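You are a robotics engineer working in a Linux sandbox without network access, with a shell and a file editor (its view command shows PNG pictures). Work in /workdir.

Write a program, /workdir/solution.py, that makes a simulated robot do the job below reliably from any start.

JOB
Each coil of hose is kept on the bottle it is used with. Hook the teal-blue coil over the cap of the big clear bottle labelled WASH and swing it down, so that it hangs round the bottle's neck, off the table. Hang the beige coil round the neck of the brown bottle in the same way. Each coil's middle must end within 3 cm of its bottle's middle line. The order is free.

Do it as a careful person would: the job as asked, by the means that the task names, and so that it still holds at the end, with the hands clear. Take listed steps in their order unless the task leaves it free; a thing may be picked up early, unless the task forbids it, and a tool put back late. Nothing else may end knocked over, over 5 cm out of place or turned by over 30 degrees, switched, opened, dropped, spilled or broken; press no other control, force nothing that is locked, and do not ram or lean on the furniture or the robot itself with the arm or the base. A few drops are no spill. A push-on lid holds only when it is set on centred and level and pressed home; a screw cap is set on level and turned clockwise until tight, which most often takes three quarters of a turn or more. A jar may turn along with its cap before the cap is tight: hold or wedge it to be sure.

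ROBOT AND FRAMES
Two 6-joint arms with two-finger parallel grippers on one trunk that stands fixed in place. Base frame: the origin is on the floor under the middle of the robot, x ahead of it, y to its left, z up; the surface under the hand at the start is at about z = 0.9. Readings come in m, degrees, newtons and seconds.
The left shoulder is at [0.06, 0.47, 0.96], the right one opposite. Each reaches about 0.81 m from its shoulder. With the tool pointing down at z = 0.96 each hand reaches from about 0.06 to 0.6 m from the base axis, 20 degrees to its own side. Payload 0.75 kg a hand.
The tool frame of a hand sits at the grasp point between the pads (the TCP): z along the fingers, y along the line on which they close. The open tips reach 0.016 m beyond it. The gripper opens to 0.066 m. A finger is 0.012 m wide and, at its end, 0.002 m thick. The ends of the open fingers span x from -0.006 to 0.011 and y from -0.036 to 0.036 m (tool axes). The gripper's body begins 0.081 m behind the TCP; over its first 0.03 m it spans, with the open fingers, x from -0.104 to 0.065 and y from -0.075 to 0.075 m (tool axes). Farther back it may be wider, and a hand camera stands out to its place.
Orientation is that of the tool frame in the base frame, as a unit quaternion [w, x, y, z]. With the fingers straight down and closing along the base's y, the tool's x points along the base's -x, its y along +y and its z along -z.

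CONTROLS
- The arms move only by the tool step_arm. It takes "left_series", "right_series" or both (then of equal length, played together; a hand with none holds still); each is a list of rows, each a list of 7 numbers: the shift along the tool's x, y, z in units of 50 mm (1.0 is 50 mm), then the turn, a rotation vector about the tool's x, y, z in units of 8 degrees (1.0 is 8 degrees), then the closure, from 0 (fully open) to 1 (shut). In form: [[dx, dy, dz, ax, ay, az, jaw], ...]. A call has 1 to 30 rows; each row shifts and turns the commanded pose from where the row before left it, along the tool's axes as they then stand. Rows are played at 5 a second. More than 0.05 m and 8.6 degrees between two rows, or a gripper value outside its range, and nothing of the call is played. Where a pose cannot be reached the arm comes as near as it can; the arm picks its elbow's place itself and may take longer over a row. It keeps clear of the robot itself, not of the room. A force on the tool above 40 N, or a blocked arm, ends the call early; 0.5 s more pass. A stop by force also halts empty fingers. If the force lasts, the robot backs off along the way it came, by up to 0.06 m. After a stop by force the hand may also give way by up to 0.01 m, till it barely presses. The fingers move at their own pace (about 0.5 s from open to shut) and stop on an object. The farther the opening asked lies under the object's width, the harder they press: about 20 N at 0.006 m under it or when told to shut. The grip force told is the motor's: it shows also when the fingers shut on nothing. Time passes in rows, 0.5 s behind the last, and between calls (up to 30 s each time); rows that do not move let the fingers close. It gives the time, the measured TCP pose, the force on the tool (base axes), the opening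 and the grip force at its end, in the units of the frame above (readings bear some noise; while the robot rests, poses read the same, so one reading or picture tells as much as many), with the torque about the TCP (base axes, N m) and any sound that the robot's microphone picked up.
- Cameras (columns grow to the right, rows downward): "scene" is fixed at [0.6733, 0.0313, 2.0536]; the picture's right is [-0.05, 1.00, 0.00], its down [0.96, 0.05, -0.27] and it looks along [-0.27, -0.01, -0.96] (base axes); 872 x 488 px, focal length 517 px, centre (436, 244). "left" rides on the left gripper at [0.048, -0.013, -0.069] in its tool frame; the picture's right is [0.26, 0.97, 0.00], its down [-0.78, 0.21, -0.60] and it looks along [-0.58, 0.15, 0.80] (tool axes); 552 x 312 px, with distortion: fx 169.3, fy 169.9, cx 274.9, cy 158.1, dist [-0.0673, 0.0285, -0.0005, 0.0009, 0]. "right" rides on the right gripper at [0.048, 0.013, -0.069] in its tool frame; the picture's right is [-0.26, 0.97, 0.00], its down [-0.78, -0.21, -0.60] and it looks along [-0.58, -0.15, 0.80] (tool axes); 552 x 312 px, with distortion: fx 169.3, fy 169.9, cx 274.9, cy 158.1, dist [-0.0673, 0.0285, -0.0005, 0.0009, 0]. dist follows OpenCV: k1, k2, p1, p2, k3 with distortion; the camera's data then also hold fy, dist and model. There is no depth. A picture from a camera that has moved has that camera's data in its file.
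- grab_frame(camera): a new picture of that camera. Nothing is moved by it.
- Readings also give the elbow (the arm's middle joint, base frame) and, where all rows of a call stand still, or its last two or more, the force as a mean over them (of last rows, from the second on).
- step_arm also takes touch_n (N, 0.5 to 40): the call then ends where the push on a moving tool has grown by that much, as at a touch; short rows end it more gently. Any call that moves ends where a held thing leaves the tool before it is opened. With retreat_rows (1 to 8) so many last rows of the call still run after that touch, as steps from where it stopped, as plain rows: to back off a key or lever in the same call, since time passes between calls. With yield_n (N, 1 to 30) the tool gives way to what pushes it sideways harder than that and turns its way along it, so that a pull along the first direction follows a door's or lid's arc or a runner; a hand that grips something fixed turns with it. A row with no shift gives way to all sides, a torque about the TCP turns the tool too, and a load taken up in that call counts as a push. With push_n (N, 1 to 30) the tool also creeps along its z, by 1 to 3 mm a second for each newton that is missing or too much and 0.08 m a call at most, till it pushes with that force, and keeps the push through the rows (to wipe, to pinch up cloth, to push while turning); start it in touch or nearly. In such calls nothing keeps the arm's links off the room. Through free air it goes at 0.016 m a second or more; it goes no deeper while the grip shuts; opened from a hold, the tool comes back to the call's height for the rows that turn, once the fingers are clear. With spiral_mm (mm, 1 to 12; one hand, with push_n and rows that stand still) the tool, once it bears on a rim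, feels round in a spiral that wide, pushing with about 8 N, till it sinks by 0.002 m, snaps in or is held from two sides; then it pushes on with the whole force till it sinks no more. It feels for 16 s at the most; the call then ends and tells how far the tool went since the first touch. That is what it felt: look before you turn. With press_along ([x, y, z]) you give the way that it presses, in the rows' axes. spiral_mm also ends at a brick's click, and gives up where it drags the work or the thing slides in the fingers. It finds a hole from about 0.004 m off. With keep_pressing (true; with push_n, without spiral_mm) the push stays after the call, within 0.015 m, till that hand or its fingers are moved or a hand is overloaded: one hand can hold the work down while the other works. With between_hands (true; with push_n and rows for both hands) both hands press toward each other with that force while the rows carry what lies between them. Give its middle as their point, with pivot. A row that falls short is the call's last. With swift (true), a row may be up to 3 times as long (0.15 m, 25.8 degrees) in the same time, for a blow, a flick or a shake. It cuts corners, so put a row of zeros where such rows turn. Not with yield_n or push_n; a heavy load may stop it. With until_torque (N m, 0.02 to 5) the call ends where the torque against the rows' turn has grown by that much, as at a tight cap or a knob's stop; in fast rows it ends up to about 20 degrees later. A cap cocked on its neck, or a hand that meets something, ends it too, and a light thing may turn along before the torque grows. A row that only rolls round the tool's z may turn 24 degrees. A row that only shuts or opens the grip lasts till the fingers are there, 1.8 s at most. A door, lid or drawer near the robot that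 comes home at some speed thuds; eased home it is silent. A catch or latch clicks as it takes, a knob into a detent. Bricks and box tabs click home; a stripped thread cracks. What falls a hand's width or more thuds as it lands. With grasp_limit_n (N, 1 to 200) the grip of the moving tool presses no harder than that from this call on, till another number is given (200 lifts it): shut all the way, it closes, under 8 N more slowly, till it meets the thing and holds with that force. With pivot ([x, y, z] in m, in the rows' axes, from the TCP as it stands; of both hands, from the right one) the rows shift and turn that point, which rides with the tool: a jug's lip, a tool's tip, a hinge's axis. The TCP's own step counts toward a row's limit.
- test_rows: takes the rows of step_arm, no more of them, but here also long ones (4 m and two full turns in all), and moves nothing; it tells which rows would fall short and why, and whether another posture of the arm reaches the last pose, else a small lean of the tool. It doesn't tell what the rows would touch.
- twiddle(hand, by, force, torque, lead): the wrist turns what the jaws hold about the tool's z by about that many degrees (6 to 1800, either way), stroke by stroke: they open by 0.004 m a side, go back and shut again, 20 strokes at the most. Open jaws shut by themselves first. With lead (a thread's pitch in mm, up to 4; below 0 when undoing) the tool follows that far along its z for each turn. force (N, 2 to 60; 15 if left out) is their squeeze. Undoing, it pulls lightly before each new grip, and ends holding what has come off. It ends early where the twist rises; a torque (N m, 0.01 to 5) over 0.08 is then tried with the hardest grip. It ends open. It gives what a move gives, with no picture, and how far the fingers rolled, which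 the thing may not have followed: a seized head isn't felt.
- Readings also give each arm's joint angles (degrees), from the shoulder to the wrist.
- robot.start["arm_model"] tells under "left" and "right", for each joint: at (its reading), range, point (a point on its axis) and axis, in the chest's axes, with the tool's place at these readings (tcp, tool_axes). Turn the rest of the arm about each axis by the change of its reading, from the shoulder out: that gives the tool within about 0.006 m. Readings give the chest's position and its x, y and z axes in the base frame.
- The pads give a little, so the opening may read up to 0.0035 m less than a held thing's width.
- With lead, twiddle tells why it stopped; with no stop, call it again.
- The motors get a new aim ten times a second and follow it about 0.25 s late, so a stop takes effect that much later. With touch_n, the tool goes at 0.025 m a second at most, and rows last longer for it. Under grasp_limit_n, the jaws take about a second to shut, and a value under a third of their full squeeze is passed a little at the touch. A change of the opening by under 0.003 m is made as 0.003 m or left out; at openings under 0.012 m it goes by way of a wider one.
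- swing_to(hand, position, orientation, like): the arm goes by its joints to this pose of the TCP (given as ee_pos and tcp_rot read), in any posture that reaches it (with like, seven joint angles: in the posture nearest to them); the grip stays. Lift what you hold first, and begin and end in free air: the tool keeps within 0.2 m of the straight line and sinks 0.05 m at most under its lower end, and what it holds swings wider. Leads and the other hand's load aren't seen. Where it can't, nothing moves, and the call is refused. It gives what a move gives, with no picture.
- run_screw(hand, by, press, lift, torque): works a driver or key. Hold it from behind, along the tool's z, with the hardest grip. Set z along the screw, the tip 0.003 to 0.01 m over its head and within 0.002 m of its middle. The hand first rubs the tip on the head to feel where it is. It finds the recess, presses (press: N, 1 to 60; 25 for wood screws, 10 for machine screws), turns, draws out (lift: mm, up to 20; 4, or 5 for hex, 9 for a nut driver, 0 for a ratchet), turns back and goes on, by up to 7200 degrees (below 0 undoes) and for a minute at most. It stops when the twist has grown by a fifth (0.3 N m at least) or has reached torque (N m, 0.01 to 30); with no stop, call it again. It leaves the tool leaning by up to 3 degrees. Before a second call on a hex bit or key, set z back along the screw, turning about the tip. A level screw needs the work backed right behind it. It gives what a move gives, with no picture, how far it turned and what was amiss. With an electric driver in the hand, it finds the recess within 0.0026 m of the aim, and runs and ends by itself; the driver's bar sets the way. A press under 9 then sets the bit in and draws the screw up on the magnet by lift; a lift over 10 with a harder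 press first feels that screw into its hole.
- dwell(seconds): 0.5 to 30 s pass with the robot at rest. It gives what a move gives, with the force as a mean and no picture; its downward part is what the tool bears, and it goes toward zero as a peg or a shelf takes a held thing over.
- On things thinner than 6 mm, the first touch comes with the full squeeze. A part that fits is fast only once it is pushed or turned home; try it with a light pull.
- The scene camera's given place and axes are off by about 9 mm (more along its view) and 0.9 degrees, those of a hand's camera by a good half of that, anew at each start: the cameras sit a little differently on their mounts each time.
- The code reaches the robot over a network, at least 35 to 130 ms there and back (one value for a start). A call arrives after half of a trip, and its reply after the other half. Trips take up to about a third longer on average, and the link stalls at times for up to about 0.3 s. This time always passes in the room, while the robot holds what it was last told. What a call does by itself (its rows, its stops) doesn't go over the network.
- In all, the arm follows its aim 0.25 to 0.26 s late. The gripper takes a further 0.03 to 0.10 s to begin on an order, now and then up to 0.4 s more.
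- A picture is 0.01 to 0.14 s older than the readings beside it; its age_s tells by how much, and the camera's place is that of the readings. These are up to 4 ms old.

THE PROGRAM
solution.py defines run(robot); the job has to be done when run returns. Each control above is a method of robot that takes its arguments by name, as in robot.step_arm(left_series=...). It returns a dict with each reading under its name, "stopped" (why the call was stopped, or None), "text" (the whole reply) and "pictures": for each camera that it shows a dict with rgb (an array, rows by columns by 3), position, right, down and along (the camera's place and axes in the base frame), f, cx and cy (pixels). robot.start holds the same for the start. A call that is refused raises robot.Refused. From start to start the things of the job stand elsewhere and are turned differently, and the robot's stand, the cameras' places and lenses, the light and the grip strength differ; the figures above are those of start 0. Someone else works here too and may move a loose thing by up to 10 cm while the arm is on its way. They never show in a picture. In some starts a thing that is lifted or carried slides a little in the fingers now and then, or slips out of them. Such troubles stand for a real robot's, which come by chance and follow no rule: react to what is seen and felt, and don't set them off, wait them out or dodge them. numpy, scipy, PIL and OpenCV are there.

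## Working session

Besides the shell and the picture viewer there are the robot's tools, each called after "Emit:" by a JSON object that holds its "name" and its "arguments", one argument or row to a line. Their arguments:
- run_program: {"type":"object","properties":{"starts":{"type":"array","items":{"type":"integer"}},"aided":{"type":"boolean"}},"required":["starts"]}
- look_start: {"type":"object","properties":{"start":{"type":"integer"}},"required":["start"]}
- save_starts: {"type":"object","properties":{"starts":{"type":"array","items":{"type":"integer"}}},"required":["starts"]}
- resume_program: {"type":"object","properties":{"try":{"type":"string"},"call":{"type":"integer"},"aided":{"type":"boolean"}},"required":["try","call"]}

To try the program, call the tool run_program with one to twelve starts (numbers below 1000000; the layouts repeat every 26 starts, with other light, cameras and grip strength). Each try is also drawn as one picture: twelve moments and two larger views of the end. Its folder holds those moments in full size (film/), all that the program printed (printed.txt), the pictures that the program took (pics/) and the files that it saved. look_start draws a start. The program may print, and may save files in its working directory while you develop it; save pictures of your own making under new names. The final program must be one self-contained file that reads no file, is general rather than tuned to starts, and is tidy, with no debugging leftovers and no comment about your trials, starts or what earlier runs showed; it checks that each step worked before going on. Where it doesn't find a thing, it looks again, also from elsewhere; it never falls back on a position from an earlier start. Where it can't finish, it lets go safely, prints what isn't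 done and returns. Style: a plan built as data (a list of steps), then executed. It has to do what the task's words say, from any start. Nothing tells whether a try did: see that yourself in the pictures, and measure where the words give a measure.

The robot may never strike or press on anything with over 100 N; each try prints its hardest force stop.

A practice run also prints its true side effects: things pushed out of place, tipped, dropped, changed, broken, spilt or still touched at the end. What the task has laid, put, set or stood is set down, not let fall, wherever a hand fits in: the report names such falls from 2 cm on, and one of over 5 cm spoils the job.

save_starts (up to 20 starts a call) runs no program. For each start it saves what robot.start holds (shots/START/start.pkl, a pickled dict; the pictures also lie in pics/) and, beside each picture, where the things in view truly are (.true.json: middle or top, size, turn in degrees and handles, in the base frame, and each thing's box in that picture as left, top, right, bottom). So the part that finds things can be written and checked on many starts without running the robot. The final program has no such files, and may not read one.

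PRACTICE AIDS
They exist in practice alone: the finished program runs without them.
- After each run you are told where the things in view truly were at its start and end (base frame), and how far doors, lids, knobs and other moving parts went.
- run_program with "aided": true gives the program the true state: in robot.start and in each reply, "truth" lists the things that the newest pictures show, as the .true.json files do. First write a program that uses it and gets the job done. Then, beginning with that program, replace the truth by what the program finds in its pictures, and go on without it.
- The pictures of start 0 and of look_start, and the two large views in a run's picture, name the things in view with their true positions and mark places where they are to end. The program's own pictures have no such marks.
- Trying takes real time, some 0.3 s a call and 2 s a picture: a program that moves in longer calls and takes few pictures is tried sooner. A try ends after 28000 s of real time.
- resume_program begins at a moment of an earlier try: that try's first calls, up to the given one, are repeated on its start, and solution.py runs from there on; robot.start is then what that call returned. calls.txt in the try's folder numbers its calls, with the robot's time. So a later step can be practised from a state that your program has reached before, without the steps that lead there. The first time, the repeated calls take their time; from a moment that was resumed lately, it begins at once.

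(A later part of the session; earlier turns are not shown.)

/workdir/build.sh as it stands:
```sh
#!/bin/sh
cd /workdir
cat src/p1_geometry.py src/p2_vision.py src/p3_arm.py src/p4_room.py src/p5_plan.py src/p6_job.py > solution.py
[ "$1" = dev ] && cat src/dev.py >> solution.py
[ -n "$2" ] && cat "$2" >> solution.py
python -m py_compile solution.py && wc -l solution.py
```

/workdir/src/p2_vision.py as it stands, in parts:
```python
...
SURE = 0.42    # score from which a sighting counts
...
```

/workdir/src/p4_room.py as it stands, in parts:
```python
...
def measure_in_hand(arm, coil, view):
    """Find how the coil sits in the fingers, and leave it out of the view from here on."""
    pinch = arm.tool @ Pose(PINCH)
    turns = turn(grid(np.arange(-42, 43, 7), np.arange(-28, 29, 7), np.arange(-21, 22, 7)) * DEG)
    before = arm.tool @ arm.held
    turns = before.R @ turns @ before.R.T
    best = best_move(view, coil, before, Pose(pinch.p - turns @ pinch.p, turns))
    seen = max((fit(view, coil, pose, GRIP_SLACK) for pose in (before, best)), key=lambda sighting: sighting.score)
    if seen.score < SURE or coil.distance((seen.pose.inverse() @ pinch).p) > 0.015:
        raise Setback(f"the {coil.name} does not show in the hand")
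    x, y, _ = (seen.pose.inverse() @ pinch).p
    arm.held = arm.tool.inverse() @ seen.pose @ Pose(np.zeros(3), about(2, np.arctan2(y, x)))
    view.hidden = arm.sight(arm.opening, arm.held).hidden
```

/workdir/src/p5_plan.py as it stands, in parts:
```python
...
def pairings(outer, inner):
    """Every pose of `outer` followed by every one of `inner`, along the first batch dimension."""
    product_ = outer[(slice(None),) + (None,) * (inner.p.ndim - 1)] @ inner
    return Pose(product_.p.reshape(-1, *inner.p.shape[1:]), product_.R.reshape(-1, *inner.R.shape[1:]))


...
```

```bash
cd /workdir; cut -c1-230 runs/008_start5/dev.txt | grep -v "call " | grep -v "move miss"; ls runs/008_start5
```

```text
mounts [[2.0, -3.7, 1.2], [-3.4, -5.5, 6.6]]
== find teal-blue coil t=0 cpu=0
    pic1 scene WASH bottle: score 0.96 (sup 0.96 shown 1.00 n 43) at [0.35, 0.101, 1.099] lean 0.0 ERR [5.5, -9.9, -0.2] truetilt 0
    pic1 scene brown bottle: score 1.00 (sup 1.00 shown 1.00 n 98) at [0.427, -0.074, 1.113] lean 0.2 ERR [6.0, -10.2, -0.4] truetilt 0
    pic1 scene teal-blue coil: score 0.94 (sup 0.94 shown 1.00 n 146) at [0.521, 0.19, 0.912] lean 0.7 ERR [6.5, -11.2, -0.7] truetilt 0
    pic1 scene beige coil: score 0.94 (sup 0.94 shown 1.00 n 142) at [0.45, -0.239, 0.913] lean 0.1 ERR [5.4, -11.5, -0.0] truetilt 0
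== gauge teal-blue coil t=0 cpu=1
    grasp left side+1 pitch+24 splay0 a-176 cost0.5
    pic2 left WASH bottle: score 1.00 (sup 1.00 shown 1.00 n 75) at [0.351, 0.108, 1.096] lean 0.2 ERR [6.6, -2.8, -2.7] truetilt 0
      -> at [0.35, 0.109, 1.099] lean 0.0 ERR [6.1, -2.5, 0.0] truetilt 0 skew [ 0.1 -0.2 -0.1] lift 2.9
== approach teal-blue coil t=14.2 cpu=2
    grasp left side+1 pitch+15 splay0 a+175 cost0.4
    pic5 left teal-blue coil: score 0.81 (sup 0.94 shown 0.75 n 201) at [0.517, 0.201, 0.916] lean 3.4 ERR [3.2, -0.0, 3.2] truetilt 0
      -> at [0.515, 0.199, 0.913] lean 0.0 ERR [0.8, -2.4, 0.0] truetilt 0 skew [-2.3  2.1 -0.7] lift 1.4
== take teal-blue coil t=33.6 cpu=5
    pic7 left teal-blue coil: score 0.68 (sup 0.85 shown 0.64 n 170) at [0.515, 0.197, 0.915] lean 0.2 ERR [0.7, -3.5, 1.9] truetilt 0
      -> at [0.515, 0.198, 0.913] lean 0.0 ERR [0.6, -3.4, 0.0] truetilt 0 skew [-2.4  1.9 -0.7] lift -0.3
== lift teal-blue coil t=41.6 cpu=5
    pic9 in hand: score 0.65 (sup 0.95 shown 0.47 n 155) at [0.515, 0.196, 0.965] lean 1.4 ERR [-0.0, -2.7, 1.2] truetilt 1 change [1.5, -0.3, -0.2] [ 0.4 -1.  -1.8] pinch [55.3, 0.0, -0.3]
== carry teal-blue coil t=45.1 cpu=5
    swing cost 2.2 tilt 20 up [0.34 0.  ] off 8
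    pic11 in hand: score 0.63 (sup 0.94 shown 0.45 n 146) at [0.29, 0.131, 1.219] lean 19.4 ERR [0.1, -3.2, 4.7] truetilt 15 change [0.1, -0.1, -0.3] [ 0.5 -0.5  0. ] pinch [55.4, 0.0, -1.0]
    pic11 left WASH bottle: score 0.84 (sup 0.84 shown 1.00 n 52) at [0.354, 0.1, 1.094] lean 0.2 ERR [9.9, -11.0, -4.9] truetilt 0
      -> at [0.354, 0.1, 1.099] lean 0.0 ERR [10.4, -10.9, 0.0] truetilt 0 skew [-2.4  2.1 -0.7] lift 4.2
== hook teal-blue coil t=61.0 cpu=7
    pic13 in hand: score 0.63 (sup 0.93 shown 0.46 n 148) at [0.352, 0.095, 1.161] lean 20.3 ERR [0.5, -3.3, 5.7] truetilt 19 change [0.0, -0.4, 0.1] [ 0.  -0.7 -0.1] pinch [55.8, 0.0, -1.5]
    pic13 left WASH bottle: score 0.86 (sup 0.86 shown 1.00 n 79) at [0.346, 0.105, 1.092] lean 0.5 ERR [2.0, -5.7, -7.0] truetilt 0
      -> at [0.347, 0.105, 1.099] lean 0.0 ERR [2.6, -6.2, 0.0] truetilt 0 skew [-2.5  2.5 -0.6] lift 11.4
    pic15 in hand: score 0.51 (sup 0.76 shown 0.45 n 118) at [0.342, 0.097, 1.102] lean 19.2 ERR [1.8, -3.3, 12.4] truetilt 19 change [0.4, 0.1, 0.6] [-0.8  0.8 -0.5] pinch [55.7, 0.0, -0.3]
== swing_down teal-blue coil t=74.4 cpu=8
== let_go teal-blue coil t=80.1 cpu=8
    pic17 left teal-blue coil: score 0.74 (sup 0.86 shown 0.73 n 165) at [0.351, 0.098, 1.059] lean 2.4 ERR [9.1, -6.9, 9.4] truetilt 13
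      -> at [0.351, 0.098, 1.059] lean 2.4 ERR [9.1, -6.9, 9.4] truetilt 13 skew [-2.5  2.5 -0.6] lift 11.4
== park teal-blue coil t=90.1 cpu=8
== verify teal-blue coil t=99.7 cpu=8
== find teal-blue coil t=99.7 cpu=8
== find beige coil t=99.7 cpu=9
== gauge beige coil t=99.7 cpu=9
    grasp right side-1 pitch+39 splay0 a-133 cost1.1
== park  t=99.7 cpu=9
    pic21 right brown bottle: score 0.81 (sup 0.90 shown 0.82 n 90) at [0.42, -0.056, 1.11] lean 2.4 ERR [-1.5, 8.4, -2.8] truetilt 0
      -> at [0.42, -0.061, 1.113] lean 0.0 ERR [-1.4, 2.8, 0.0] truetilt 0 skew [-1.9 -1.1 -1. ] lift 2.7
    pic22 scene teal-blue coil: score 0.81 (sup 0.81 shown 1.00 n 141) at [0.342, 0.109, 1.059] lean 2.3 ERR [-0.3, 3.7, 8.8] truetilt 13
== approach beige coil t=114.7 cpu=10
    grasp right side-1 pitch+32 splay0 a-123 cost0.7
    pic23 scene teal-blue coil: score 0.78 (sup 0.78 shown 1.00 n 136) at [0.342, 0.108, 1.059] lean 2.3 ERR [-0.4, 3.5, 8.7] truetilt 13
    pic24 right beige coil: score 0.67 (sup 0.81 shown 0.67 n 169) at [0.45, -0.228, 0.919] lean 1.8 ERR [5.0, -0.4, 5.9] truetilt 0
      -> at [0.449, -0.227, 0.913] lean 0.0 ERR [4.4, 1.0, 0.0] truetilt 0 skew [-2.6  0.5 -1.5] lift -3.9
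== take beige coil t=133.9 cpu=13
    pic26 right beige coil: score 0.61 (sup 0.75 shown 0.67 n 166) at [0.449, -0.227, 0.914] lean 1.6 ERR [3.9, 1.4, 0.9] truetilt 0
      -> at [0.449, -0.226, 0.913] lean 0.0 ERR [3.6, 2.2, 0.0] truetilt 0 skew [-3.4  1.9 -2. ] lift -5.9
== lift beige coil t=142.1 cpu=14
    pic28 in hand: score 0.57 (sup 0.96 shown 0.35 n 118) at [0.456, -0.228, 0.964] lean 0.5 ERR [3.2, 0.2, 0.2] truetilt 2 change [-6.9, 0.7, -2.4] [-0.7 -1.4 -6.5] pinch [56.1, -0.0, 1.5]
== carry beige coil t=145.4 cpu=14
    swing cost 4.2 tilt 20 up [ 0.17 -0.3 ] off 8
    pic30 in hand: score 0.44 (sup 0.74 shown 0.35 n 93) at [0.35, -0.118, 1.194] lean 19.7 ERR [0.8, -2.3, 2.5] truetilt 17 change [1.0, 0.1, 0.9] [-0.1 -0.6  1.3] pinch [56.1, -0.0, 1.2]
    pic30 right brown bottle: score 0.81 (sup 0.87 shown 0.86 n 103) at [0.43, -0.064, 1.112] lean 2.6 ERR [9.4, -0.3, -0.9] truetilt 0
      -> at [0.429, -0.068, 1.113] lean 0.0 ERR [7.8, -4.3, 0.0] truetilt 0 skew [-3.3 -0.6 -1.5] lift -1.0
== hook beige coil t=151.0 cpu=15
    pic32 in hand: score 0.47 (sup 0.79 shown 0.36 n 98) at [0.421, -0.065, 1.172] lean 18.9 ERR [0.6, -2.9, 6.0] truetilt 19 change [0.0, 0.1, 0.6] [0.5 0.3 0.4] pinch [56.2, -0.0, 1.9]
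    pic32 right brown bottle: score 0.00 (sup 1.00 shown 0.00 n 3) NOT FOUND
    pic34 in hand: score 0.41 (sup 0.69 shown 0.35 n 85) at [0.421, -0.066, 1.098] lean 19.7 ERR [1.7, -3.7, 6.3] truetilt 20 change [0.0, 0.0, 0.0] [0. 0. 0.] pinch [56.2, -0.0, 1.9]
!! SETBACK the beige coil does not show in the hand
== back_off beige coil t=162.5 cpu=16
== find beige coil t=164.8 cpu=16
== carry beige coil t=164.8 cpu=16
    swing cost 3.0 tilt 20 up [0.34 0.  ] off 8
    pic36 in hand: score 0.53 (sup 0.89 shown 0.35 n 112) at [0.337, -0.092, 1.205] lean 18.1 ERR [-4.9, -0.2, 6.3] truetilt 18 change [-0.2, -1.5, -0.4] [ 0.4 -0.8 -0.5] pinch [54.7, -0.0, 1.0]
    pic36 right brown bottle: score 0.85 (sup 0.90 shown 0.90 n 98) at [0.419, -0.065, 1.112] lean 1.0 ERR [-0.1, -1.6, -0.5] truetilt 0
      -> at [0.417, -0.065, 1.113] lean 0.0 ERR [-1.9, -1.6, 0.0] truetilt 0 skew [-3.  -1.4 -1. ] lift 1.4
== hook beige coil t=182.5 cpu=18
    pic38 in hand: score 0.51 (sup 0.87 shown 0.35 n 107) at [0.413, -0.058, 1.174] lean 20.1 ERR [-2.8, 0.2, 8.9] truetilt 18 change [-0.1, -0.2, -0.2] [-0.2 -0.3 -0.2] pinch [54.5, -0.0, 0.6]
    pic38 right brown bottle: score 0.42 (sup 0.65 shown 0.42 n 55) at [0.418, -0.062, 1.113] lean 1.1 ERR [-1.2, 0.6, -0.3] truetilt 0
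      -> at [0.419, -0.062, 1.113] lean 0.0 ERR [0.4, 0.5, 0.0] truetilt 0 skew [-3.4 -0.6 -1.6] lift 0.9
    pic40 in hand: score 0.51 (sup 0.86 shown 0.35 n 106) at [0.418, -0.056, 1.107] lean 19.9 ERR [1.0, -0.8, 12.9] truetilt 18 change [5.0, 1.4, -3.4] [8.3 2.6 2. ] pinch [55.6, -0.0, -2.6]
== swing_down beige coil t=195.1 cpu=18
== let_go beige coil t=203.6 cpu=18
    pic42 right beige coil: score 0.57 (sup 0.88 shown 0.42 n 96) at [0.417, -0.063, 1.062] lean 1.2 ERR [-2.2, -0.9, 7.9] truetilt 14
      -> at [0.417, -0.063, 1.062] lean 1.2 ERR [-2.2, -0.9, 7.9] truetilt 14 skew [-3.4 -0.6 -1.6] lift 0.9
== park beige coil t=213.8 cpu=18
== verify beige coil t=224.1 cpu=19
== find beige coil t=224.1 cpu=19
== verify teal-blue coil t=224.1 cpu=19
== find teal-blue coil t=224.1 cpu=19
== verify beige coil t=224.1 cpu=20
== find beige coil t=224.1 cpu=20
calls.txt
dev.pkl
dev.txt
film
film.png
pics
printed.txt
solution.py
```

```bash
cd /workdir; python - <<'E'
import re
p='src/p4_room.py'; s=open(p).read()
s=s.replace("if seen.score < SURE or coil.distance","if seen.support < 0.5 or seen.count < 50 or coil.distance")
open(p,'w').write(s)
p='src/p5_plan.py'; s=open(p).read()
s=s.replace("product_","pairs")
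open(p,'w').write(s)
p='src/p6_job.py'; s=open(p).read()
s=s.replace("excess_","overdrawn")
open(p,'w').write(s)
E
./build.sh dev
```

```text
1382 solution.py
```

Emit:
{"name": "run_program", "arguments": {
  "starts": [0,1,2,4,11,17],
  "aided": true
}}

```text
start 0: the program ran to its end; ended at 208 s after 130 calls; force stops 8, the hardest at 40 N; side effects: none; picture: runs/009_start0/film.png
truly, at the start (base frame, m): tied hose coil middle [0.692, 0.076, 0.913], turned 153.0 degrees; media bottle middle [0.37, -0.04, 1.004], turned 12.0 degrees; tied hose coil middle [0.535, -0.319, 0.913], turned 0.0 degrees; reagent bottle middle [0.398, -0.209, 1.01], turned 76.0 degrees; bottle cap middle [0.398, -0.21, 1.113], turned 76.0 degrees; record sheet middle [0.475, 0.625, 0.9], its own corners [[0.572, 0.779, 0.9], [0.362, 0.768, 0.9], [0.378, 0.471, 0.9], [0.588, 0.482, 0.9]], 100% lying open; pen middle [0.45, 0.691, 0.906], turned -170.0 degrees; beaker middle [0.614, 0.272, 0.94], turned -150.0 degrees; bottle cap middle [0.37, -0.04, 1.099], turned 12.0 degrees; paper towel middle [0.681, 0.478, 0.922], its own corners [[0.628, 0.438, 0.9], [0.634, 0.41, 0.947], [0.741, 0.531, 0.942], [0.736, 0.545, 0.908]], 24% lying open
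truly, at the end (base frame, m): tied hose coil middle [0.376, -0.03, 1.044], turned 172.0 degrees; media bottle middle [0.372, -0.04, 1.004], turned 11.0 degrees; tied hose coil middle [0.397, -0.203, 1.054], turned -153.0 degrees; reagent bottle middle [0.398, -0.209, 1.01], turned 76.0 degrees; bottle cap middle [0.398, -0.21, 1.113], turned 76.0 degrees; record sheet middle [0.475, 0.625, 0.9], its own corners [[0.572, 0.779, 0.9], [0.362, 0.768, 0.9], [0.378, 0.471, 0.9], [0.588, 0.482, 0.9]], 100% lying open; pen middle [0.45, 0.691, 0.906], turned -170.0 degrees; bottle cap middle [0.372, -0.04, 1.099], turned 11.0 degrees; beaker middle [0.614, 0.272, 0.94], turned -150.0 degrees
truly, parts that move: evaporator valve turns from 0 (shut) to 180 (open) degrees: 180 at the start, 180 to 180 on the way, 180 at the end; coater valve turns from 0 (shut) to 180 (open) degrees: 180 at the start, 180 to 180 on the way, 180 at the end; purge valve turns from 0 (shut) to 180 (open) degrees: 180 at the start, 180 to 180 on the way, 180 at the end; upper stand clamp slides from 0 (shut) to 60 (open) mm: -0 at the start, -0 to -0 on the way, -0 at the end; lower stand clamp slides from -70 (shut) to 10 (open) mm: -0 at the start, -0 to -0 on the way, -0 at the end; gas panel inlet valve turns from 0 (shut) to 180 (open) degrees: 180 at the start, 180 to 180 on the way, 180 at the end; gas panel regulator turns from 0 (shut) to 270 (open) degrees: 0 at the start, 0 to 0 on the way, 0 at the end
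carry: the left arm ended its move early: stopped in row 7 (left hand): the force on the tool passed its limit at 40 N (the readings are from after the stop); the commanded pose is now the measured one
back_off: the left arm ended its move early: stopped in row 9 (left hand): the force on the tool passed its limit at 40 N (the readings are from after the stop); the commanded pose is now the measured one
back_off: the left arm ended its move early: stopped in row 8 (left hand): the force on the tool passed its limit at 40 N (the readings are from after the stop); the commanded pose is now the measured one
back_off: the left arm ended its move early: stopped in row 8 (left hand): the force on the tool passed its limit at 40 N (the readings are from after the stop); the commanded pose is now the measured one
back_off: the left arm ended its move early: stopped in row 8 (left hand): the force on the tool passed its limit at 40 N (the readings are from after the stop); the commanded pose is now the measured one
back_off: the left arm ended its move early: stopped in row 6 (left hand): the force on the tool passed its limit at 40 N (the readings are from after the stop); the commanded pose is now the measured one
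back_off: the left arm ended its move early: stopped in row 7 (left hand): the force on the tool passed its limit at 40 N (the readings are from after the stop); the commanded pose is now the measured one
back_off: the left arm ended its move early: stopped in row 8 (left hand): the force on the tool passed its limit at 40 N (the readings are from after the stop); the commanded pose is now the measured one
hook: the teal-blue coil does not show in the hand
back_off: the left arm ended its move early: stopped in row 7 (left hand): the held thing left the tool; the commanded pose is now the measured one
approach: the teal-blue coil does not show in the hand's camera
approach: the teal-blue coil does not show in the hand's camera
let_go: the right arm cannot reach the next pose
Done: the teal-blue coil hangs on the WASH bottle, 13 mm from its middle line.
Done: the beige coil hangs on the brown bottle, 14 mm from its middle line.

start 1: the program ran to its end; ended at 307 s after 199 calls; force stops 4, the hardest at 59 N; side effects: reagent bottle was pushed out of place; picture: runs/009_start1/film.png
truly, at the start (base frame, m): tied hose coil middle [0.678, 0.167, 0.913], turned 36.0 degrees; media bottle middle [0.422, 0.094, 1.004], turned -22.0 degrees; tied hose coil middle [0.543, -0.144, 0.913], turned -92.0 degrees; reagent bottle middle [0.407, -0.063, 1.01], turned 168.0 degrees; beaker middle [0.614, 0.422, 0.94], turned -150.0 degrees; bottle cap middle [0.422, 0.094, 1.099], turned -22.0 degrees; bottle cap middle [0.408, -0.063, 1.113], turned 168.0 degrees; record sheet middle [0.475, 0.775, 0.9], its own corners [[0.572, 0.929, 0.9], [0.362, 0.918, 0.9], [0.378, 0.621, 0.9], [0.588, 0.632, 0.9]], 100% lying open
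truly, at the end (base frame, m): tied hose coil middle [0.415, 0.087, 1.049], turned 62.0 degrees; media bottle middle [0.422, 0.098, 1.004], turned -25.0 degrees; tied hose coil middle [0.475, -0.153, 0.913], turned -67.0 degrees; reagent bottle middle [0.368, -0.011, 1.01], turned 164.0 degrees; beaker middle [0.614, 0.422, 0.94], turned -150.0 degrees; bottle cap middle [0.422, 0.098, 1.099], turned -25.0 degrees; record sheet middle [0.475, 0.775, 0.9], its own corners [[0.572, 0.929, 0.9], [0.362, 0.918, 0.9], [0.378, 0.621, 0.9], [0.588, 0.632, 0.9]], 100% lying open
truly, parts that move: coater valve turns from 0 (shut) to 180 (open) degrees: 180 at the start, 180 to 180 on the way, 180 at the end; evaporator valve turns from 0 (shut) to 180 (open) degrees: 180 at the start, 180 to 180 on the way, 180 at the end; purge valve turns from 0 (shut) to 180 (open) degrees: 180 at the start, 180 to 180 on the way, 180 at the end; upper stand clamp slides from 0 (shut) to 60 (open) mm: -0 at the start, -0 to -0 on the way, -0 at the end; lower stand clamp slides from -70 (shut) to 10 (open) mm: -0 at the start, -0 to -0 on the way, -0 at the end
gauge: the teal-blue coil is no longer where it was
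carry: the beige coil does not show in the hand
carry: the brown bottle does not show in the hand's camera
carry: the brown bottle does not show in the hand's camera
carry: the brown bottle does not show in the hand's camera
lay_down: the right arm ended its move early: stopped in row 17 (right hand): the force on the tool passed its limit at 47 N (the readings are from after the stop); the commanded pose is now the measured one
lay_down: the right arm ended its move early: stopped in row 9 (right hand): the force on the tool passed its limit at 59 N (the readings are from after the stop); the commanded pose is now the measured one
lay_down: the right arm ended its move early: stopped in row 4 (right hand): the force on the tool passed its limit at 40 N (the readings are from after the stop); the commanded pose is now the measured one
lay_down: the right arm ended its move early: stopped in row 3 (right hand): the force on the tool passed its limit at 40 N (the readings are from after the stop); the commanded pose is now the measured one
gauge: the brown bottle does not show in the hand's camera
gauge: the brown bottle does not show in the hand's camera
lift: the beige coil does not show in the hand
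verify: the beige coil does not hang on the brown bottle
Done: the teal-blue coil hangs on the WASH bottle, 21 mm from its middle line.
Not done: the beige coil does not hang on the brown bottle.

start 2: the program ran to its end; ended at 152 s after 100 calls; force stops 0; side effects: none; picture: runs/009_start2/film.png
truly, at the start (base frame, m): tied hose coil middle [0.614, 0.189, 0.913], turned 121.0 degrees; media bottle middle [0.295, 0.13, 1.004], turned 107.0 degrees; tied hose coil middle [0.47, -0.266, 0.913], turned -155.0 degrees; reagent bottle middle [0.32, -0.186, 1.01], turned 1.0 degrees; bottle cap middle [0.319, -0.186, 1.113], turned 1.0 degrees; bottle cap middle [0.295, 0.13, 1.099], turned 107.0 degrees; record sheet middle [0.425, 0.675, 0.9], its own corners [[0.522, 0.829, 0.9], [0.312, 0.818, 0.9], [0.328, 0.521, 0.9], [0.538, 0.532, 0.9]], 100% lying open; beaker middle [0.564, 0.322, 0.94], turned -150.0 degrees; pen middle [0.4, 0.741, 0.906], turned -170.0 degrees; note sheet middle [0.62, -0.47, 0.9], its own corners [[0.51, -0.404, 0.9], [0.52, -0.551, 0.9], [0.73, -0.536, 0.9], [0.72, -0.389, 0.9]], 100% lying open; paper towel middle [0.631, 0.528, 0.922], its own corners [[0.578, 0.488, 0.9], [0.584, 0.46, 0.947], [0.691, 0.581, 0.942], [0.686, 0.595, 0.908]], 24% lying open; sample cup middle [0.655, 0.475, 0.923], turned -90.0 degrees; retort stand middle [0.624, 0.352, 1.022], turned -90.0 degrees; upper stand clamp middle [0.704, 0.345, 1.075], slid to -0.0 (shut 0.0, open 0.06); funnel cap middle [0.642, 0.585, 0.909], turned -90.0 degrees; lower stand clamp middle [0.704, 0.345, 1.025], slid to -0.0 (shut -0.07, open 0.01)
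truly, at the end (base frame, m): tied hose coil middle [0.29, 0.123, 1.043], turned 172.0 degrees; media bottle middle [0.295, 0.13, 1.004], turned 107.0 degrees; tied hose coil middle [0.316, -0.178, 1.054], turned 39.0 degrees; reagent bottle middle [0.319, -0.185, 1.01], turned 1.0 degrees; bottle cap middle [0.319, -0.185, 1.113], turned 1.0 degrees; bottle cap middle [0.295, 0.13, 1.099], turned 107.0 degrees; record sheet middle [0.425, 0.675, 0.9], its own corners [[0.522, 0.829, 0.9], [0.312, 0.818, 0.9], [0.328, 0.521, 0.9], [0.538, 0.532, 0.9]], 100% lying open; beaker middle [0.564, 0.322, 0.94], turned -150.0 degrees; pen middle [0.4, 0.741, 0.906], turned -170.0 degrees; note sheet middle [0.62, -0.47, 0.9], its own corners [[0.51, -0.404, 0.9], [0.52, -0.551, 0.9], [0.73, -0.536, 0.9], [0.72, -0.389, 0.9]], 100% lying open; paper towel middle [0.631, 0.528, 0.922], its own corners [[0.578, 0.488, 0.9], [0.584, 0.46, 0.947], [0.691, 0.581, 0.942], [0.686, 0.595, 0.908]], 24% lying open; sample cup middle [0.655, 0.475, 0.923], turned -90.0 degrees; retort stand middle [0.624, 0.352, 1.022], turned -90.0 degrees; upper stand clamp middle [0.704, 0.345, 1.075], slid to -0.0 (shut 0.0, open 0.06); funnel cap middle [0.642, 0.585, 0.909], turned -90.0 degrees; lower stand clamp middle [0.704, 0.345, 1.025], slid to -0.0 (shut -0.07, open 0.01)
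truly, parts that move: upper stand clamp slides from 0 (shut) to 60 (open) mm: -0 at the start, -0 to -0 on the way, -0 at the end; lower stand clamp slides from -70 (shut) to 10 (open) mm: -0 at the start, -0 to -0 on the way, -0 at the end; evaporator valve turns from 0 (shut) to 180 (open) degrees: 180 at the start, 180 to 180 on the way, 180 at the end; purge valve turns from 0 (shut) to 180 (open) degrees: 180 at the start, 180 to 180 on the way, 180 at the end; coater valve turns from 0 (shut) to 180 (open) degrees: 180 at the start, 180 to 180 on the way, 180 at the end; gas panel inlet valve turns from 0 (shut) to 180 (open) degrees: 180 at the start, 180 to 180 on the way, 180 at the end
Done: the teal-blue coil hangs on the WASH bottle, 10 mm from its middle line.
Done: the beige coil hangs on the brown bottle, 6 mm from its middle line.

start 4: the program ran to its end; ended at 186 s after 113 calls; force stops 0; side effects: none; picture: runs/009_start4/film.png
truly, at the start (base frame, m): tied hose coil middle [0.609, 0.238, 0.913], turned -29.0 degrees; media bottle middle [0.349, 0.085, 1.004], turned 129.0 degrees; tied hose coil middle [0.494, -0.187, 0.913], turned -174.0 degrees; reagent bottle middle [0.348, -0.172, 1.01], turned 22.0 degrees; bottle cap middle [0.347, -0.172, 1.113], turned 22.0 degrees; beaker middle [0.564, 0.372, 0.94], turned -150.0 degrees; record sheet middle [0.425, 0.725, 0.9], its own corners [[0.522, 0.879, 0.9], [0.312, 0.868, 0.9], [0.328, 0.571, 0.9], [0.538, 0.582, 0.9]], 100% lying open; bottle cap middle [0.349, 0.085, 1.099], turned 129.0 degrees; note sheet middle [0.62, -0.42, 0.9], its own corners [[0.51, -0.354, 0.9], [0.52, -0.501, 0.9], [0.73, -0.486, 0.9], [0.72, -0.339, 0.9]], 100% lying open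; retort stand middle [0.624, 0.402, 1.022], turned -90.0 degrees; upper stand clamp middle [0.704, 0.395, 1.075], slid to -0.0 (shut 0.0, open 0.06); pen middle [0.4, 0.791, 0.906], turned -170.0 degrees; paper towel middle [0.631, 0.578, 0.922], its own corners [[0.578, 0.538, 0.9], [0.584, 0.51, 0.947], [0.691, 0.631, 0.942], [0.686, 0.645, 0.908]], 24% lying open; sample cup middle [0.655, 0.525, 0.923], turned -90.0 degrees; lower stand clamp middle [0.704, 0.395, 1.025], slid to -0.0 (shut -0.07, open 0.01)
truly, at the end (base frame, m): tied hose coil middle [0.352, 0.093, 1.045], turned 157.0 degrees; media bottle middle [0.349, 0.085, 1.004], turned 129.0 degrees; tied hose coil middle [0.343, -0.17, 1.054], turned 15.0 degrees; reagent bottle middle [0.348, -0.171, 1.01], turned 23.0 degrees; bottle cap middle [0.348, -0.172, 1.113], turned 23.0 degrees; beaker middle [0.564, 0.372, 0.94], turned -150.0 degrees; record sheet middle [0.425, 0.725, 0.9], its own corners [[0.522, 0.879, 0.9], [0.312, 0.868, 0.9], [0.328, 0.571, 0.9], [0.538, 0.582, 0.9]], 100% lying open; bottle cap middle [0.349, 0.085, 1.099], turned 129.0 degrees; note sheet middle [0.62, -0.42, 0.9], its own corners [[0.51, -0.354, 0.9], [0.52, -0.501, 0.9], [0.73, -0.486, 0.9], [0.72, -0.339, 0.9]], 100% lying open; retort stand middle [0.624, 0.402, 1.022], turned -90.0 degrees; paper towel middle [0.631, 0.578, 0.922], its own corners [[0.578, 0.538, 0.9], [0.584, 0.51, 0.947], [0.691, 0.631, 0.942], [0.686, 0.645, 0.908]], 24% lying open; upper stand clamp middle [0.704, 0.395, 1.075], slid to -0.0 (shut 0.0, open 0.06); sample cup middle [0.655, 0.525, 0.923], turned -90.0 degrees; lower stand clamp middle [0.704, 0.395, 1.025], slid to -0.0 (shut -0.07, open 0.01)
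truly, parts that move: upper stand clamp slides from 0 (shut) to 60 (open) mm: -0 at the start, -0 to -0 on the way, -0 at the end; lower stand clamp slides from -70 (shut) to 10 (open) mm: -0 at the start, -0 to -0 on the way, -0 at the end; evaporator valve turns from 0 (shut) to 180 (open) degrees: 180 at the start, 180 to 180 on the way, 180 at the end; purge valve turns from 0 (shut) to 180 (open) degrees: 180 at the start, 180 to 180 on the way, 180 at the end; coater valve turns from 0 (shut) to 180 (open) degrees: 180 at the start, 180 to 180 on the way, 180 at the end
hook: the left arm cannot reach the next pose
Done: the teal-blue coil hangs on the WASH bottle, 6 mm from its middle line.
Done: the beige coil hangs on the brown bottle, 10 mm from its middle line.

start 11: the program ran to its end; ended at 251 s after 179 calls; force stops 8, the hardest at 46 N; side effects: tied hose coil is still touched; picture: runs/009_start11/film.png
truly, at the start (base frame, m): tied hose coil middle [0.651, 0.192, 0.913], turned 175.0 degrees; media bottle middle [0.502, 0.292, 1.004], turned -152.0 degrees; tied hose coil middle [0.58, -0.164, 0.913], turned 97.0 degrees; reagent bottle middle [0.441, 0.012, 1.01], turned -2.0 degrees; bottle cap middle [0.502, 0.292, 1.099], turned -152.0 degrees; beaker middle [0.664, 0.472, 0.94], turned -150.0 degrees
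truly, at the end (base frame, m): tied hose coil middle [0.502, 0.288, 1.035], turned -175.0 degrees; media bottle middle [0.502, 0.292, 1.004], turned -152.0 degrees; tied hose coil middle [0.433, -0.052, 1.086], turned 109.0 degrees; reagent bottle middle [0.416, 0.0, 1.01], turned 16.0 degrees; bottle cap middle [0.415, 0.0, 1.113], turned 16.0 degrees; bottle cap middle [0.502, 0.292, 1.099], turned -152.0 degrees; calculator middle [0.77, -0.08, 0.91], turned -120.0 degrees; beaker middle [0.664, 0.472, 0.94], turned -150.0 degrees; note sheet middle [0.72, -0.32, 0.9], its own corners [[0.61, -0.254, 0.9], [0.62, -0.401, 0.9], [0.83, -0.386, 0.9], [0.82, -0.239, 0.9]], 100% lying open
truly, parts that move: upper stand clamp slides from 0 (shut) to 60 (open) mm: -0 at the start, -0 to -0 on the way, -0 at the end; lower stand clamp slides from -70 (shut) to 10 (open) mm: -0 at the start, -0 to -0 on the way, -0 at the end; coater valve turns from 0 (shut) to 180 (open) degrees: 180 at the start, 180 to 180 on the way, 180 at the end
carry: the beige coil does not show in the hand
carry: the beige coil does not show in the hand
carry: the beige coil does not show in the hand
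carry: the beige coil does not show in the hand
carry: the brown bottle does not show in the hand's camera
carry: the brown bottle does not show in the hand's camera
carry: the brown bottle does not show in the hand's camera
carry: the brown bottle does not show in the hand's camera
lay_down: the right arm ended its move early: stopped in row 2 (right hand): the force on the tool passed its limit at 42 N (the readings are from after the stop); the commanded pose is now the measured one
lay_down: the right arm ended its move early: stopped in row 10 (right hand): the force on the tool passed its limit at 40 N (the readings are from after the stop); the commanded pose is now the measured one
lay_down: the right arm ended its move early: stopped in row 9 (right hand): the force on the tool passed its limit at 40 N (the readings are from after the stop); the commanded pose is now the measured one
lay_down: the right arm ended its move early: stopped in row 9 (right hand): the force on the tool passed its limit at 41 N (the readings are from after the stop); the commanded pose is now the measured one
lay_down: the right arm ended its move early: stopped in row 9 (right hand): the force on the tool passed its limit at 44 N (the readings are from after the stop); the commanded pose is now the measured one
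lay_down: the right arm ended its move early: stopped in row 9 (right hand): the force on the tool passed its limit at 46 N (the readings are from after the stop); the commanded pose is now the measured one
lay_down: the right arm ended its move early: stopped in row 9 (right hand): the force on the tool passed its limit at 40 N (the readings are from after the stop); the commanded pose is now the measured one
lay_down: the right arm ended its move early: stopped in row 9 (right hand): the force on the tool passed its limit at 43 N (the readings are from after the stop); the commanded pose is now the measured one
verify: the beige coil does not hang on the brown bottle
Done: the teal-blue coil hangs on the WASH bottle, 4 mm from its middle line.
Not done: the beige coil does not hang on the brown bottle.

start 17: the program ran to its end; ended at 197 s after 121 calls; force stops 0; side effects: none; picture: runs/009_start17/film.png
truly, at the start (base frame, m): tied hose coil middle [0.565, -0.037, 0.913], turned 50.0 degrees; media bottle middle [0.376, 0.017, 1.004], turned -167.0 degrees; tied hose coil middle [0.55, -0.27, 0.913], turned -90.0 degrees; reagent bottle middle [0.394, -0.271, 1.01], turned -53.0 degrees; bottle cap middle [0.394, -0.27, 1.113], turned -53.0 degrees; record sheet middle [0.475, 0.625, 0.9], its own corners [[0.572, 0.779, 0.9], [0.362, 0.768, 0.9], [0.378, 0.471, 0.9], [0.588, 0.482, 0.9]], 100% lying open; pen middle [0.45, 0.691, 0.906], turned -170.0 degrees; beaker middle [0.614, 0.272, 0.94], turned -150.0 degrees; paper towel middle [0.681, 0.478, 0.922], its own corners [[0.628, 0.438, 0.9], [0.634, 0.41, 0.947], [0.741, 0.531, 0.942], [0.736, 0.545, 0.908]], 24% lying open
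truly, at the end (base frame, m): tied hose coil middle [0.372, 0.019, 1.038], turned 122.0 degrees; media bottle middle [0.366, 0.021, 1.004], turned -168.0 degrees; tied hose coil middle [0.389, -0.26, 1.054], turned 154.0 degrees; reagent bottle middle [0.391, -0.266, 1.01], turned -55.0 degrees; bottle cap middle [0.391, -0.266, 1.113], turned -55.0 degrees; record sheet middle [0.475, 0.625, 0.9], its own corners [[0.572, 0.779, 0.9], [0.362, 0.768, 0.9], [0.378, 0.471, 0.9], [0.588, 0.482, 0.9]], 100% lying open; pen middle [0.45, 0.691, 0.906], turned -170.0 degrees; beaker middle [0.614, 0.272, 0.94], turned -150.0 degrees; paper towel middle [0.681, 0.478, 0.922], its own corners [[0.628, 0.438, 0.9], [0.634, 0.41, 0.947], [0.741, 0.531, 0.942], [0.736, 0.545, 0.908]], 24% lying open
truly, parts that move: coater valve turns from 0 (shut) to 180 (open) degrees: 180 at the start, 180 to 180 on the way, 180 at the end; evaporator valve turns from 0 (shut) to 180 (open) degrees: 180 at the start, 180 to 180 on the way, 180 at the end; purge valve turns from 0 (shut) to 180 (open) degrees: 180 at the start, 180 to 180 on the way, 180 at the end; upper stand clamp slides from 0 (shut) to 60 (open) mm: -0 at the start, -0 to -0 on the way, -0 at the end; lower stand clamp slides from -70 (shut) to 10 (open) mm: -0 at the start, -0 to -0 on the way, -0 at the end
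Done: the teal-blue coil hangs on the WASH bottle, 7 mm from its middle line.
Done: the beige coil hangs on the brown bottle, 10 mm from its middle line.
```

```bash
cd /workdir; cut -c1-230 runs/009_start0/dev.txt | grep -v "move miss" | sed -n 1,125p | cut -c1-200
```

```text
mounts [[6.9, 5.6, -2.5], [6.3, -1.2, -4.4]]
== find teal-blue coil t=0 cpu=0
    pic1 scene WASH bottle: score 1.00 (sup 1.00 shown 1.00 n 37) at [0.363, -0.018, 1.099] lean 0.0 ERR [-6.7, 22.4, -0.0] truetilt 0
    pic1 scene brown bottle: score 0.92 (sup 0.92 shown 1.00 n 60) at [0.393, -0.187, 1.113] lean 0.5 ERR [-5.0, 22.5, -0.0] truetilt 0
    pic1 scene teal-blue coil: score 0.85 (sup 0.85 shown 1.00 n 108) at [0.69, 0.102, 0.913] lean 0.0 ERR [-1.8, 26.0, 0.1] truetilt 0
    pic1 scene beige coil: score 0.93 (sup 0.93 shown 1.00 n 115) at [0.53, -0.296, 0.913] lean 0.2 ERR [-4.7, 22.9, -0.1] truetilt 0
== gauge teal-blue coil t=0 cpu=1
    grasp left side-1 pitch-48 splay10 a-157 cost2.4
      call left t=2.4 rows=3 p=[0.2999, 0.47, 1.158] F=2 gap=0.0399 
      call left t=8.1 rows=21 p=[0.2933, -0.0703, 1.1877] F=23 gap=0.0399 
      call left t=9.1 rows=2 p=[0.2985, -0.0712, 1.1884] F=17 gap=0.0399 
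      call left t=10.1 rows=2 p=[0.2915, -0.0665, 1.1981] F=27 gap=0.0399 
    pic2 left WASH bottle: score 0.91 (sup 0.91 shown 1.00 n 85) at [0.379, -0.027, 1.085] lean 2.6 ERR [9.4, 13.4, -14.2] truetilt 0
      -> at [0.384, -0.028, 1.099] lean 0.0 ERR [14.3, 12.2, 0.0] truetilt 0 skew [-0.1 -2.5  0.8] lift 10.6
== approach teal-blue coil t=10.1 cpu=2
    grasp left side-1 pitch-48 splay20 a-161 cost7.5
      call left t=11.8 rows=3 p=[0.2912, -0.066, 1.1986] F=23 gap=0.0399 
      call left t=16.6 rows=15 p=[0.6199, 0.0793, 1.1881] F=28 gap=0.0399 
      call left t=17.6 rows=2 p=[0.6197, 0.0711, 1.1745] F=28 gap=0.0399 
      call left t=21.0 rows=10 p=[0.6577, 0.0735, 0.9649] F=35 gap=0.0399 
    pic5 left teal-blue coil: score 0.68 (sup 0.74 shown 0.84 n 179) at [0.699, 0.078, 0.92] lean 2.7 ERR [7.3, 2.0, 7.1] truetilt 0
      -> at [0.699, 0.081, 0.913] lean 0.0 ERR [6.8, 4.5, 0.0] truetilt 0 skew [-0.  -0.1  2. ] lift 3.6
    pic6 scene WASH bottle: score 1.00 (sup 1.00 shown 1.00 n 37) at [0.371, -0.037, 1.099] lean 0.1 ERR [1.2, 3.0, -0.1] truetilt 0
== take teal-blue coil t=21.0 cpu=4
      call left t=23.5 rows=6 p=[0.6403, 0.0575, 0.9564] F=37 gap=0.0399 
      call left t=24.9 rows=4 p=[0.6426, 0.0619, 0.97] F=19 gap=0.0399 
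      call left t=25.9 rows=2 p=[0.6404, 0.0604, 0.9729] F=10 gap=0.0399 
      call left t=27.7 rows=6 p=[0.6412, 0.0593, 0.9645] F=13 gap=0.0399 
      call left t=28.7 rows=2 p=[0.6415, 0.0614, 0.9602] F=31 gap=0.0399 
      call left t=29.9 rows=3 p=[0.6433, 0.0614, 0.9546] F=16 gap=0.0399 
      call left t=30.9 rows=2 p=[0.6399, 0.0588, 0.9517] F=4 gap=0.0399 
    pic7 left teal-blue coil: score 0.64 (sup 0.69 shown 0.87 n 173) at [0.699, 0.081, 0.913] lean 1.9 ERR [7.3, 4.5, -0.1] truetilt 0
      -> at [0.698, 0.079, 0.913] lean 0.0 ERR [6.3, 3.5, 0.0] truetilt 0 skew [ 1.  -0.6  0.5] lift 5.6
    pic8 scene WASH bottle: score 1.00 (sup 1.00 shown 1.00 n 37) at [0.371, -0.038, 1.099] lean 0.1 ERR [0.6, 2.2, -0.1] truetilt 0
      call left t=32.7 rows=4 p=[0.6404, 0.0596, 0.931] F=8 gap=0.0399 
      call left t=33.9 rows=3 p=[0.6408, 0.0588, 0.9214] F=8 gap=0.0399 
      call left t=35.3 rows=3 p=[0.6431, 0.0604, 0.9229] F=11 gap=0.0201 
== lift teal-blue coil t=35.3 cpu=5
      call left t=37.7 rows=9 p=[0.6403, 0.059, 0.9465] F=10 gap=0.0149 
      call left t=39.3 rows=5 p=[0.6448, 0.0629, 0.9744] F=10 gap=0.0149 
    pic9 in hand: score 0.49 (sup 0.58 shown 0.73 n 132) at [0.697, 0.094, 0.98] lean 20.4 ERR [9.4, 7.8, -0.6] truetilt 20 change [7.5, 2.8, -3.0] [1.5 7.6 3.3] pinch [57.5, 0.0, 14.5]
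    pic10 scene WASH bottle: score 1.00 (sup 1.00 shown 1.00 n 36) at [0.371, -0.038, 1.099] lean 0.1 ERR [0.8, 2.2, -0.1] truetilt 0
== carry teal-blue coil t=39.3 cpu=5
    swing cost 2.0 tilt 20 up [0.34 0.  ] off 2
      call left t=42.5 rows=20 p=[0.6369, 0.0597, 1.0051] F=2 gap=0.0149 ['stops so far: 1, the hardest at 40 N', 'stopped in row 7 (left hand): the force on the tool passed its limit at 40 N (the rea
!! SETBACK the left arm ended its move early: stopped in row 7 (left hand): the force on the tool passed its limit at 40 N (the readings are from after the stop); the commanded pose is now the measure
== back_off teal-blue coil t=42.5 cpu=6
      call left t=45.2 rows=12 p=[0.637, 0.0572, 1.021] F=2 gap=0.0158 ['stops so far: 2, the hardest at 40 N', 'stopped in row 9 (left hand): the force on the tool passed its limit at 40 N (the readi
!! SETBACK the left arm ended its move early: stopped in row 9 (left hand): the force on the tool passed its limit at 40 N (the readings are from after the stop); the commanded pose is now the measure
== back_off teal-blue coil t=45.2 cpu=6
      call left t=48.1 rows=11 p=[0.6366, 0.0539, 1.0316] F=14 gap=0.0162 ['stops so far: 3, the hardest at 40 N', 'stopped in row 8 (left hand): the force on the tool passed its limit at 40 N (the re
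!! SETBACK the left arm ended its move early: stopped in row 8 (left hand): the force on the tool passed its limit at 40 N (the readings are from after the stop); the commanded pose is now the measure
== back_off teal-blue coil t=48.1 cpu=7
      call left t=50.5 rows=10 p=[0.6366, 0.0509, 1.0394] F=8 gap=0.0165 ['stops so far: 4, the hardest at 40 N', 'stopped in row 8 (left hand): the force on the tool passed its limit at 40 N (the rea
!! SETBACK the left arm ended its move early: stopped in row 8 (left hand): the force on the tool passed its limit at 40 N (the readings are from after the stop); the commanded pose is now the measure
== back_off teal-blue coil t=50.5 cpu=7
      call left t=53.3 rows=10 p=[0.637, 0.0484, 1.0484] F=2 gap=0.0172 ['stops so far: 5, the hardest at 40 N', 'stopped in row 8 (left hand): the force on the tool passed its limit at 40 N (the read
!! SETBACK the left arm ended its move early: stopped in row 8 (left hand): the force on the tool passed its limit at 40 N (the readings are from after the stop); the commanded pose is now the measure
== back_off teal-blue coil t=53.3 cpu=8
      call left t=55.4 rows=10 p=[0.637, 0.0482, 1.049] F=5 gap=0.0172 ['stops so far: 6, the hardest at 40 N', 'stopped in row 6 (left hand): the force on the tool passed its limit at 40 N (the readi
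!! SETBACK the left arm ended its move early: stopped in row 6 (left hand): the force on the tool passed its limit at 40 N (the readings are from after the stop); the commanded pose is now the measure
== back_off teal-blue coil t=55.4 cpu=8
      call left t=57.7 rows=10 p=[0.6373, 0.0468, 1.0531] F=7 gap=0.0172 ['stops so far: 7, the hardest at 40 N', 'stopped in row 7 (left hand): the force on the tool passed its limit at 40 N (the rea
!! SETBACK the left arm ended its move early: stopped in row 7 (left hand): the force on the tool passed its limit at 40 N (the readings are from after the stop); the commanded pose is now the measure
== back_off teal-blue coil t=57.7 cpu=9
      call left t=60.1 rows=9 p=[0.6393, 0.0441, 1.0663] F=16 gap=0.0178 ['stops so far: 8, the hardest at 40 N', 'stopped in row 8 (left hand): the force on the tool passed its limit at 40 N (the rea
!! SETBACK the left arm ended its move early: stopped in row 8 (left hand): the force on the tool passed its limit at 40 N (the readings are from after the stop); the commanded pose is now the measure
== back_off teal-blue coil t=60.1 cpu=9
      call left t=62.9 rows=9 p=[0.6251, 0.0522, 1.1661] F=11 gap=0.0178 ['stops so far: 8, the hardest at 40 N']
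      call left t=64.1 rows=3 p=[0.6242, 0.0563, 1.1837] F=8 gap=0.0178 ['stops so far: 8, the hardest at 40 N']
== find teal-blue coil t=64.1 cpu=10
    pic11 scene WASH bottle: score 1.00 (sup 1.00 shown 1.00 n 37) at [0.371, -0.038, 1.099] lean 0.1 ERR [0.9, 2.2, -0.1] truetilt 0
== carry teal-blue coil t=64.1 cpu=10
    swing cost 2.0 tilt 20 up [0.34 0.  ] off 2
      call left t=68.2 rows=15 p=[0.2407, -0.0188, 1.2237] F=21 gap=0.0178 ['stops so far: 8, the hardest at 40 N']
      call left t=69.3 rows=2 p=[0.2474, -0.0179, 1.22] F=19 gap=0.0178 ['stops so far: 8, the hardest at 40 N']
      call left t=70.3 rows=2 p=[0.2478, -0.0234, 1.2142] F=19 gap=0.0178 ['stops so far: 8, the hardest at 40 N']
    pic12 in hand: score 0.55 (sup 0.74 shown 0.56 n 126) at [0.294, -0.001, 1.177] lean 26.3 ERR [13.7, -1.1, -10.7] truetilt 25 change [26.8, -12.2, 9.3] [-28.5 -28.9  -2.4] pinch [60.6, -0.0, 15.6]
    pic12 left WASH bottle: score 0.78 (sup 1.00 shown 0.60 n 50) at [0.379, -0.037, 1.088] lean 2.2 ERR [8.6, 3.4, -11.3] truetilt 0
      -> at [0.383, -0.038, 1.099] lean 0.0 ERR [13.4, 1.8, 0.0] truetilt 0 skew [ 0.1 -2.1  1.8] lift 11.8
== hook teal-blue coil t=70.3 cpu=10
      call left t=74.4 rows=15 p=[0.3325, -0.0618, 1.1915] F=19 gap=0.0178 ['stops so far: 8, the hardest at 40 N']
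      call left t=75.4 rows=2 p=[0.328, -0.0652, 1.1921] F=5 gap=0.0178 ['stops so far: 8, the hardest at 40 N']
      call left t=76.6 rows=3 p=[0.3321, -0.0625, 1.188] F=1 gap=0.0175 ['stops so far: 8, the hardest at 40 N']
      call left t=77.8 rows=3 p=[0.3284, -0.0641, 1.186] F=15 gap=0.0175 ['stops so far: 8, the hardest at 40 N']
    pic14 in hand: score 0.50 (sup 0.53 shown 0.89 n 106) at [0.383, -0.051, 1.163] lean 16.4 ERR [27.9, -6.4, 4.8] truetilt 21 change [-7.7, 0.2, 9.8] [ -2.4   3.5 -11.4] pinch [60.0, 0.0, 14.2]
    pic14 left WASH bottle: score 0.39 (sup 1.00 shown 0.16 n 35) NOT FOUND
      call left t=82.4 rows=18 p=[0.3303, -0.0635, 1.121] F=7 gap=0.0158 ['stops so far: 8, the hardest at 40 N']
      call left t=83.4 rows=2 p=[0.3292, -0.0636, 1.1167] F=8 gap=0.0155 ['stops so far: 8, the hardest at 40 N']
    pic16 in hand: score 0.40 (sup 0.41 shown 0.94 n 99) at [0.378, -0.041, 1.09] lean 20.2 ERR [28.5, -2.7, -2.3] truetilt 13 change [0.0, 0.0, 0.0] [0. 0. 0.] pinch [60.0, 0.0, 14.2]
!! SETBACK the teal-blue coil does not show in the hand
== back_off teal-blue coil t=83.4 cpu=11
      call left t=86.5 rows=7 p=[0.3274, -0.0632, 1.1848] F=1 gap=0.0 ['stops so far: 8, the hardest at 40 N', 'stopped in row 7 (left hand): the held thing left the tool; the commanded pose is now th
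!! SETBACK the left arm ended its move early: stopped in row 7 (left hand): the held thing left the tool; the commanded pose is now the measured one
== back_off teal-blue coil t=86.5 cpu=11
      call left t=87.5 rows=2 p=[0.3278, -0.0628, 1.1857] F=9 gap=0.0 ['stops so far: 8, the hardest at 40 N']
== find teal-blue coil t=87.5 cpu=11
    pic17 scene teal-blue coil: score 0.53 (sup 0.53 shown 1.00 n 62) at [0.356, -0.028, 0.913] lean 0.0 ERR [-14.8, -2.8, -132.9] truetilt 30
== gauge teal-blue coil t=87.5 cpu=11
== approach teal-blue coil t=87.5 cpu=11
    grasp right side+1 pitch-40 splay20 a+148 cost14.1
== park  t=87.5 cpu=12
      call left t=93.5 rows=22 p=[0.3004, 0.4727, 1.1593] F=13 gap=0.0 ['stops so far: 8, the hardest at 40 N']
      call right t=94.9 rows=3 p=[0.3009, -0.4696, 1.1585] F=2 gap=0.0399 ['stops so far: 8, the hardest at 40 N']
      call right t=99.6 rows=17 p=[0.3077, -0.0308, 1.1612] F=17 gap=0.0399 ['stops so far: 8, the hardest at 40 N']
      call right t=100.6 rows=2 p=[0.3083, -0.0279, 1.1586] F=20 gap=0.0399 ['stops so far: 8, the hardest at 40 N']
      call right t=101.6 rows=2 p=[0.3089, -0.0311, 1.1642] F=9 gap=0.0399 ['stops so far: 8, the hardest at 40 N']
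      call right t=105.0 rows=11 p=[0.3048, 0.0033, 0.9841] F=6 gap=0.0399 ['stops so far: 8, the hardest at 40 N']
      call right t=106.0 rows=2 p=[0.3052, 0.0033, 0.9761] F=11 gap=0.0399 ['stops so far: 8, the hardest at 40 N']
    pic19 right teal-blue coil: score 0.00 (sup 0.00 shown 0.40 n 0) NOT FOUND
!! SETBACK the teal-blue coil does not show in the hand's camera
== back_off teal-blue coil t=106.0 cpu=13
      call right t=110.0 rows=13 p=[0.3038, 0.0102, 1.1612] F=7 gap=0.0399 ['stops so far: 8, the hardest at 40 N']
== find teal-blue coil t=110.0 cpu=14
    pic21 scene teal-blue coil: score 0.51 (sup 0.51 shown 1.00 n 60) at [0.359, -0.03, 0.913] lean 0.0 ERR [-14.4, -1.8, -132.9] truetilt 27
== gauge teal-blue coil t=110.0 cpu=14
== approach teal-blue coil t=110.0 cpu=14
    grasp right side+1 pitch-40 splay20 a+148 cost15.0
      call right t=111.7 rows=3 p=[0.3038, 0.0104, 1.1621] F=8 gap=0.0399 ['stops so far: 8, the hardest at 40 N']
      call right t=113.3 rows=2 p=[0.309, 0.0037, 1.1681] F=15 gap=0.0399 ['stops so far: 8, the hardest at 40 N']
      call right t=116.2 rows=9 p=[0.3075, 0.0022, 0.986] F=7 gap=0.0399 ['stops so far: 8, the hardest at 40 N']
      call right t=117.2 rows=2 p=[0.3078, 0.0021, 0.9761] F=5 gap=0.0399 ['stops so far: 8, the hardest at 40 N']
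    pic23 right teal-blue coil: score 0.00 (sup 0.00 shown 0.40 n 0) NOT FOUND
!! SETBACK the teal-blue coil does not show in the hand's camera
== back_off teal-blue coil t=117.2 cpu=15
```

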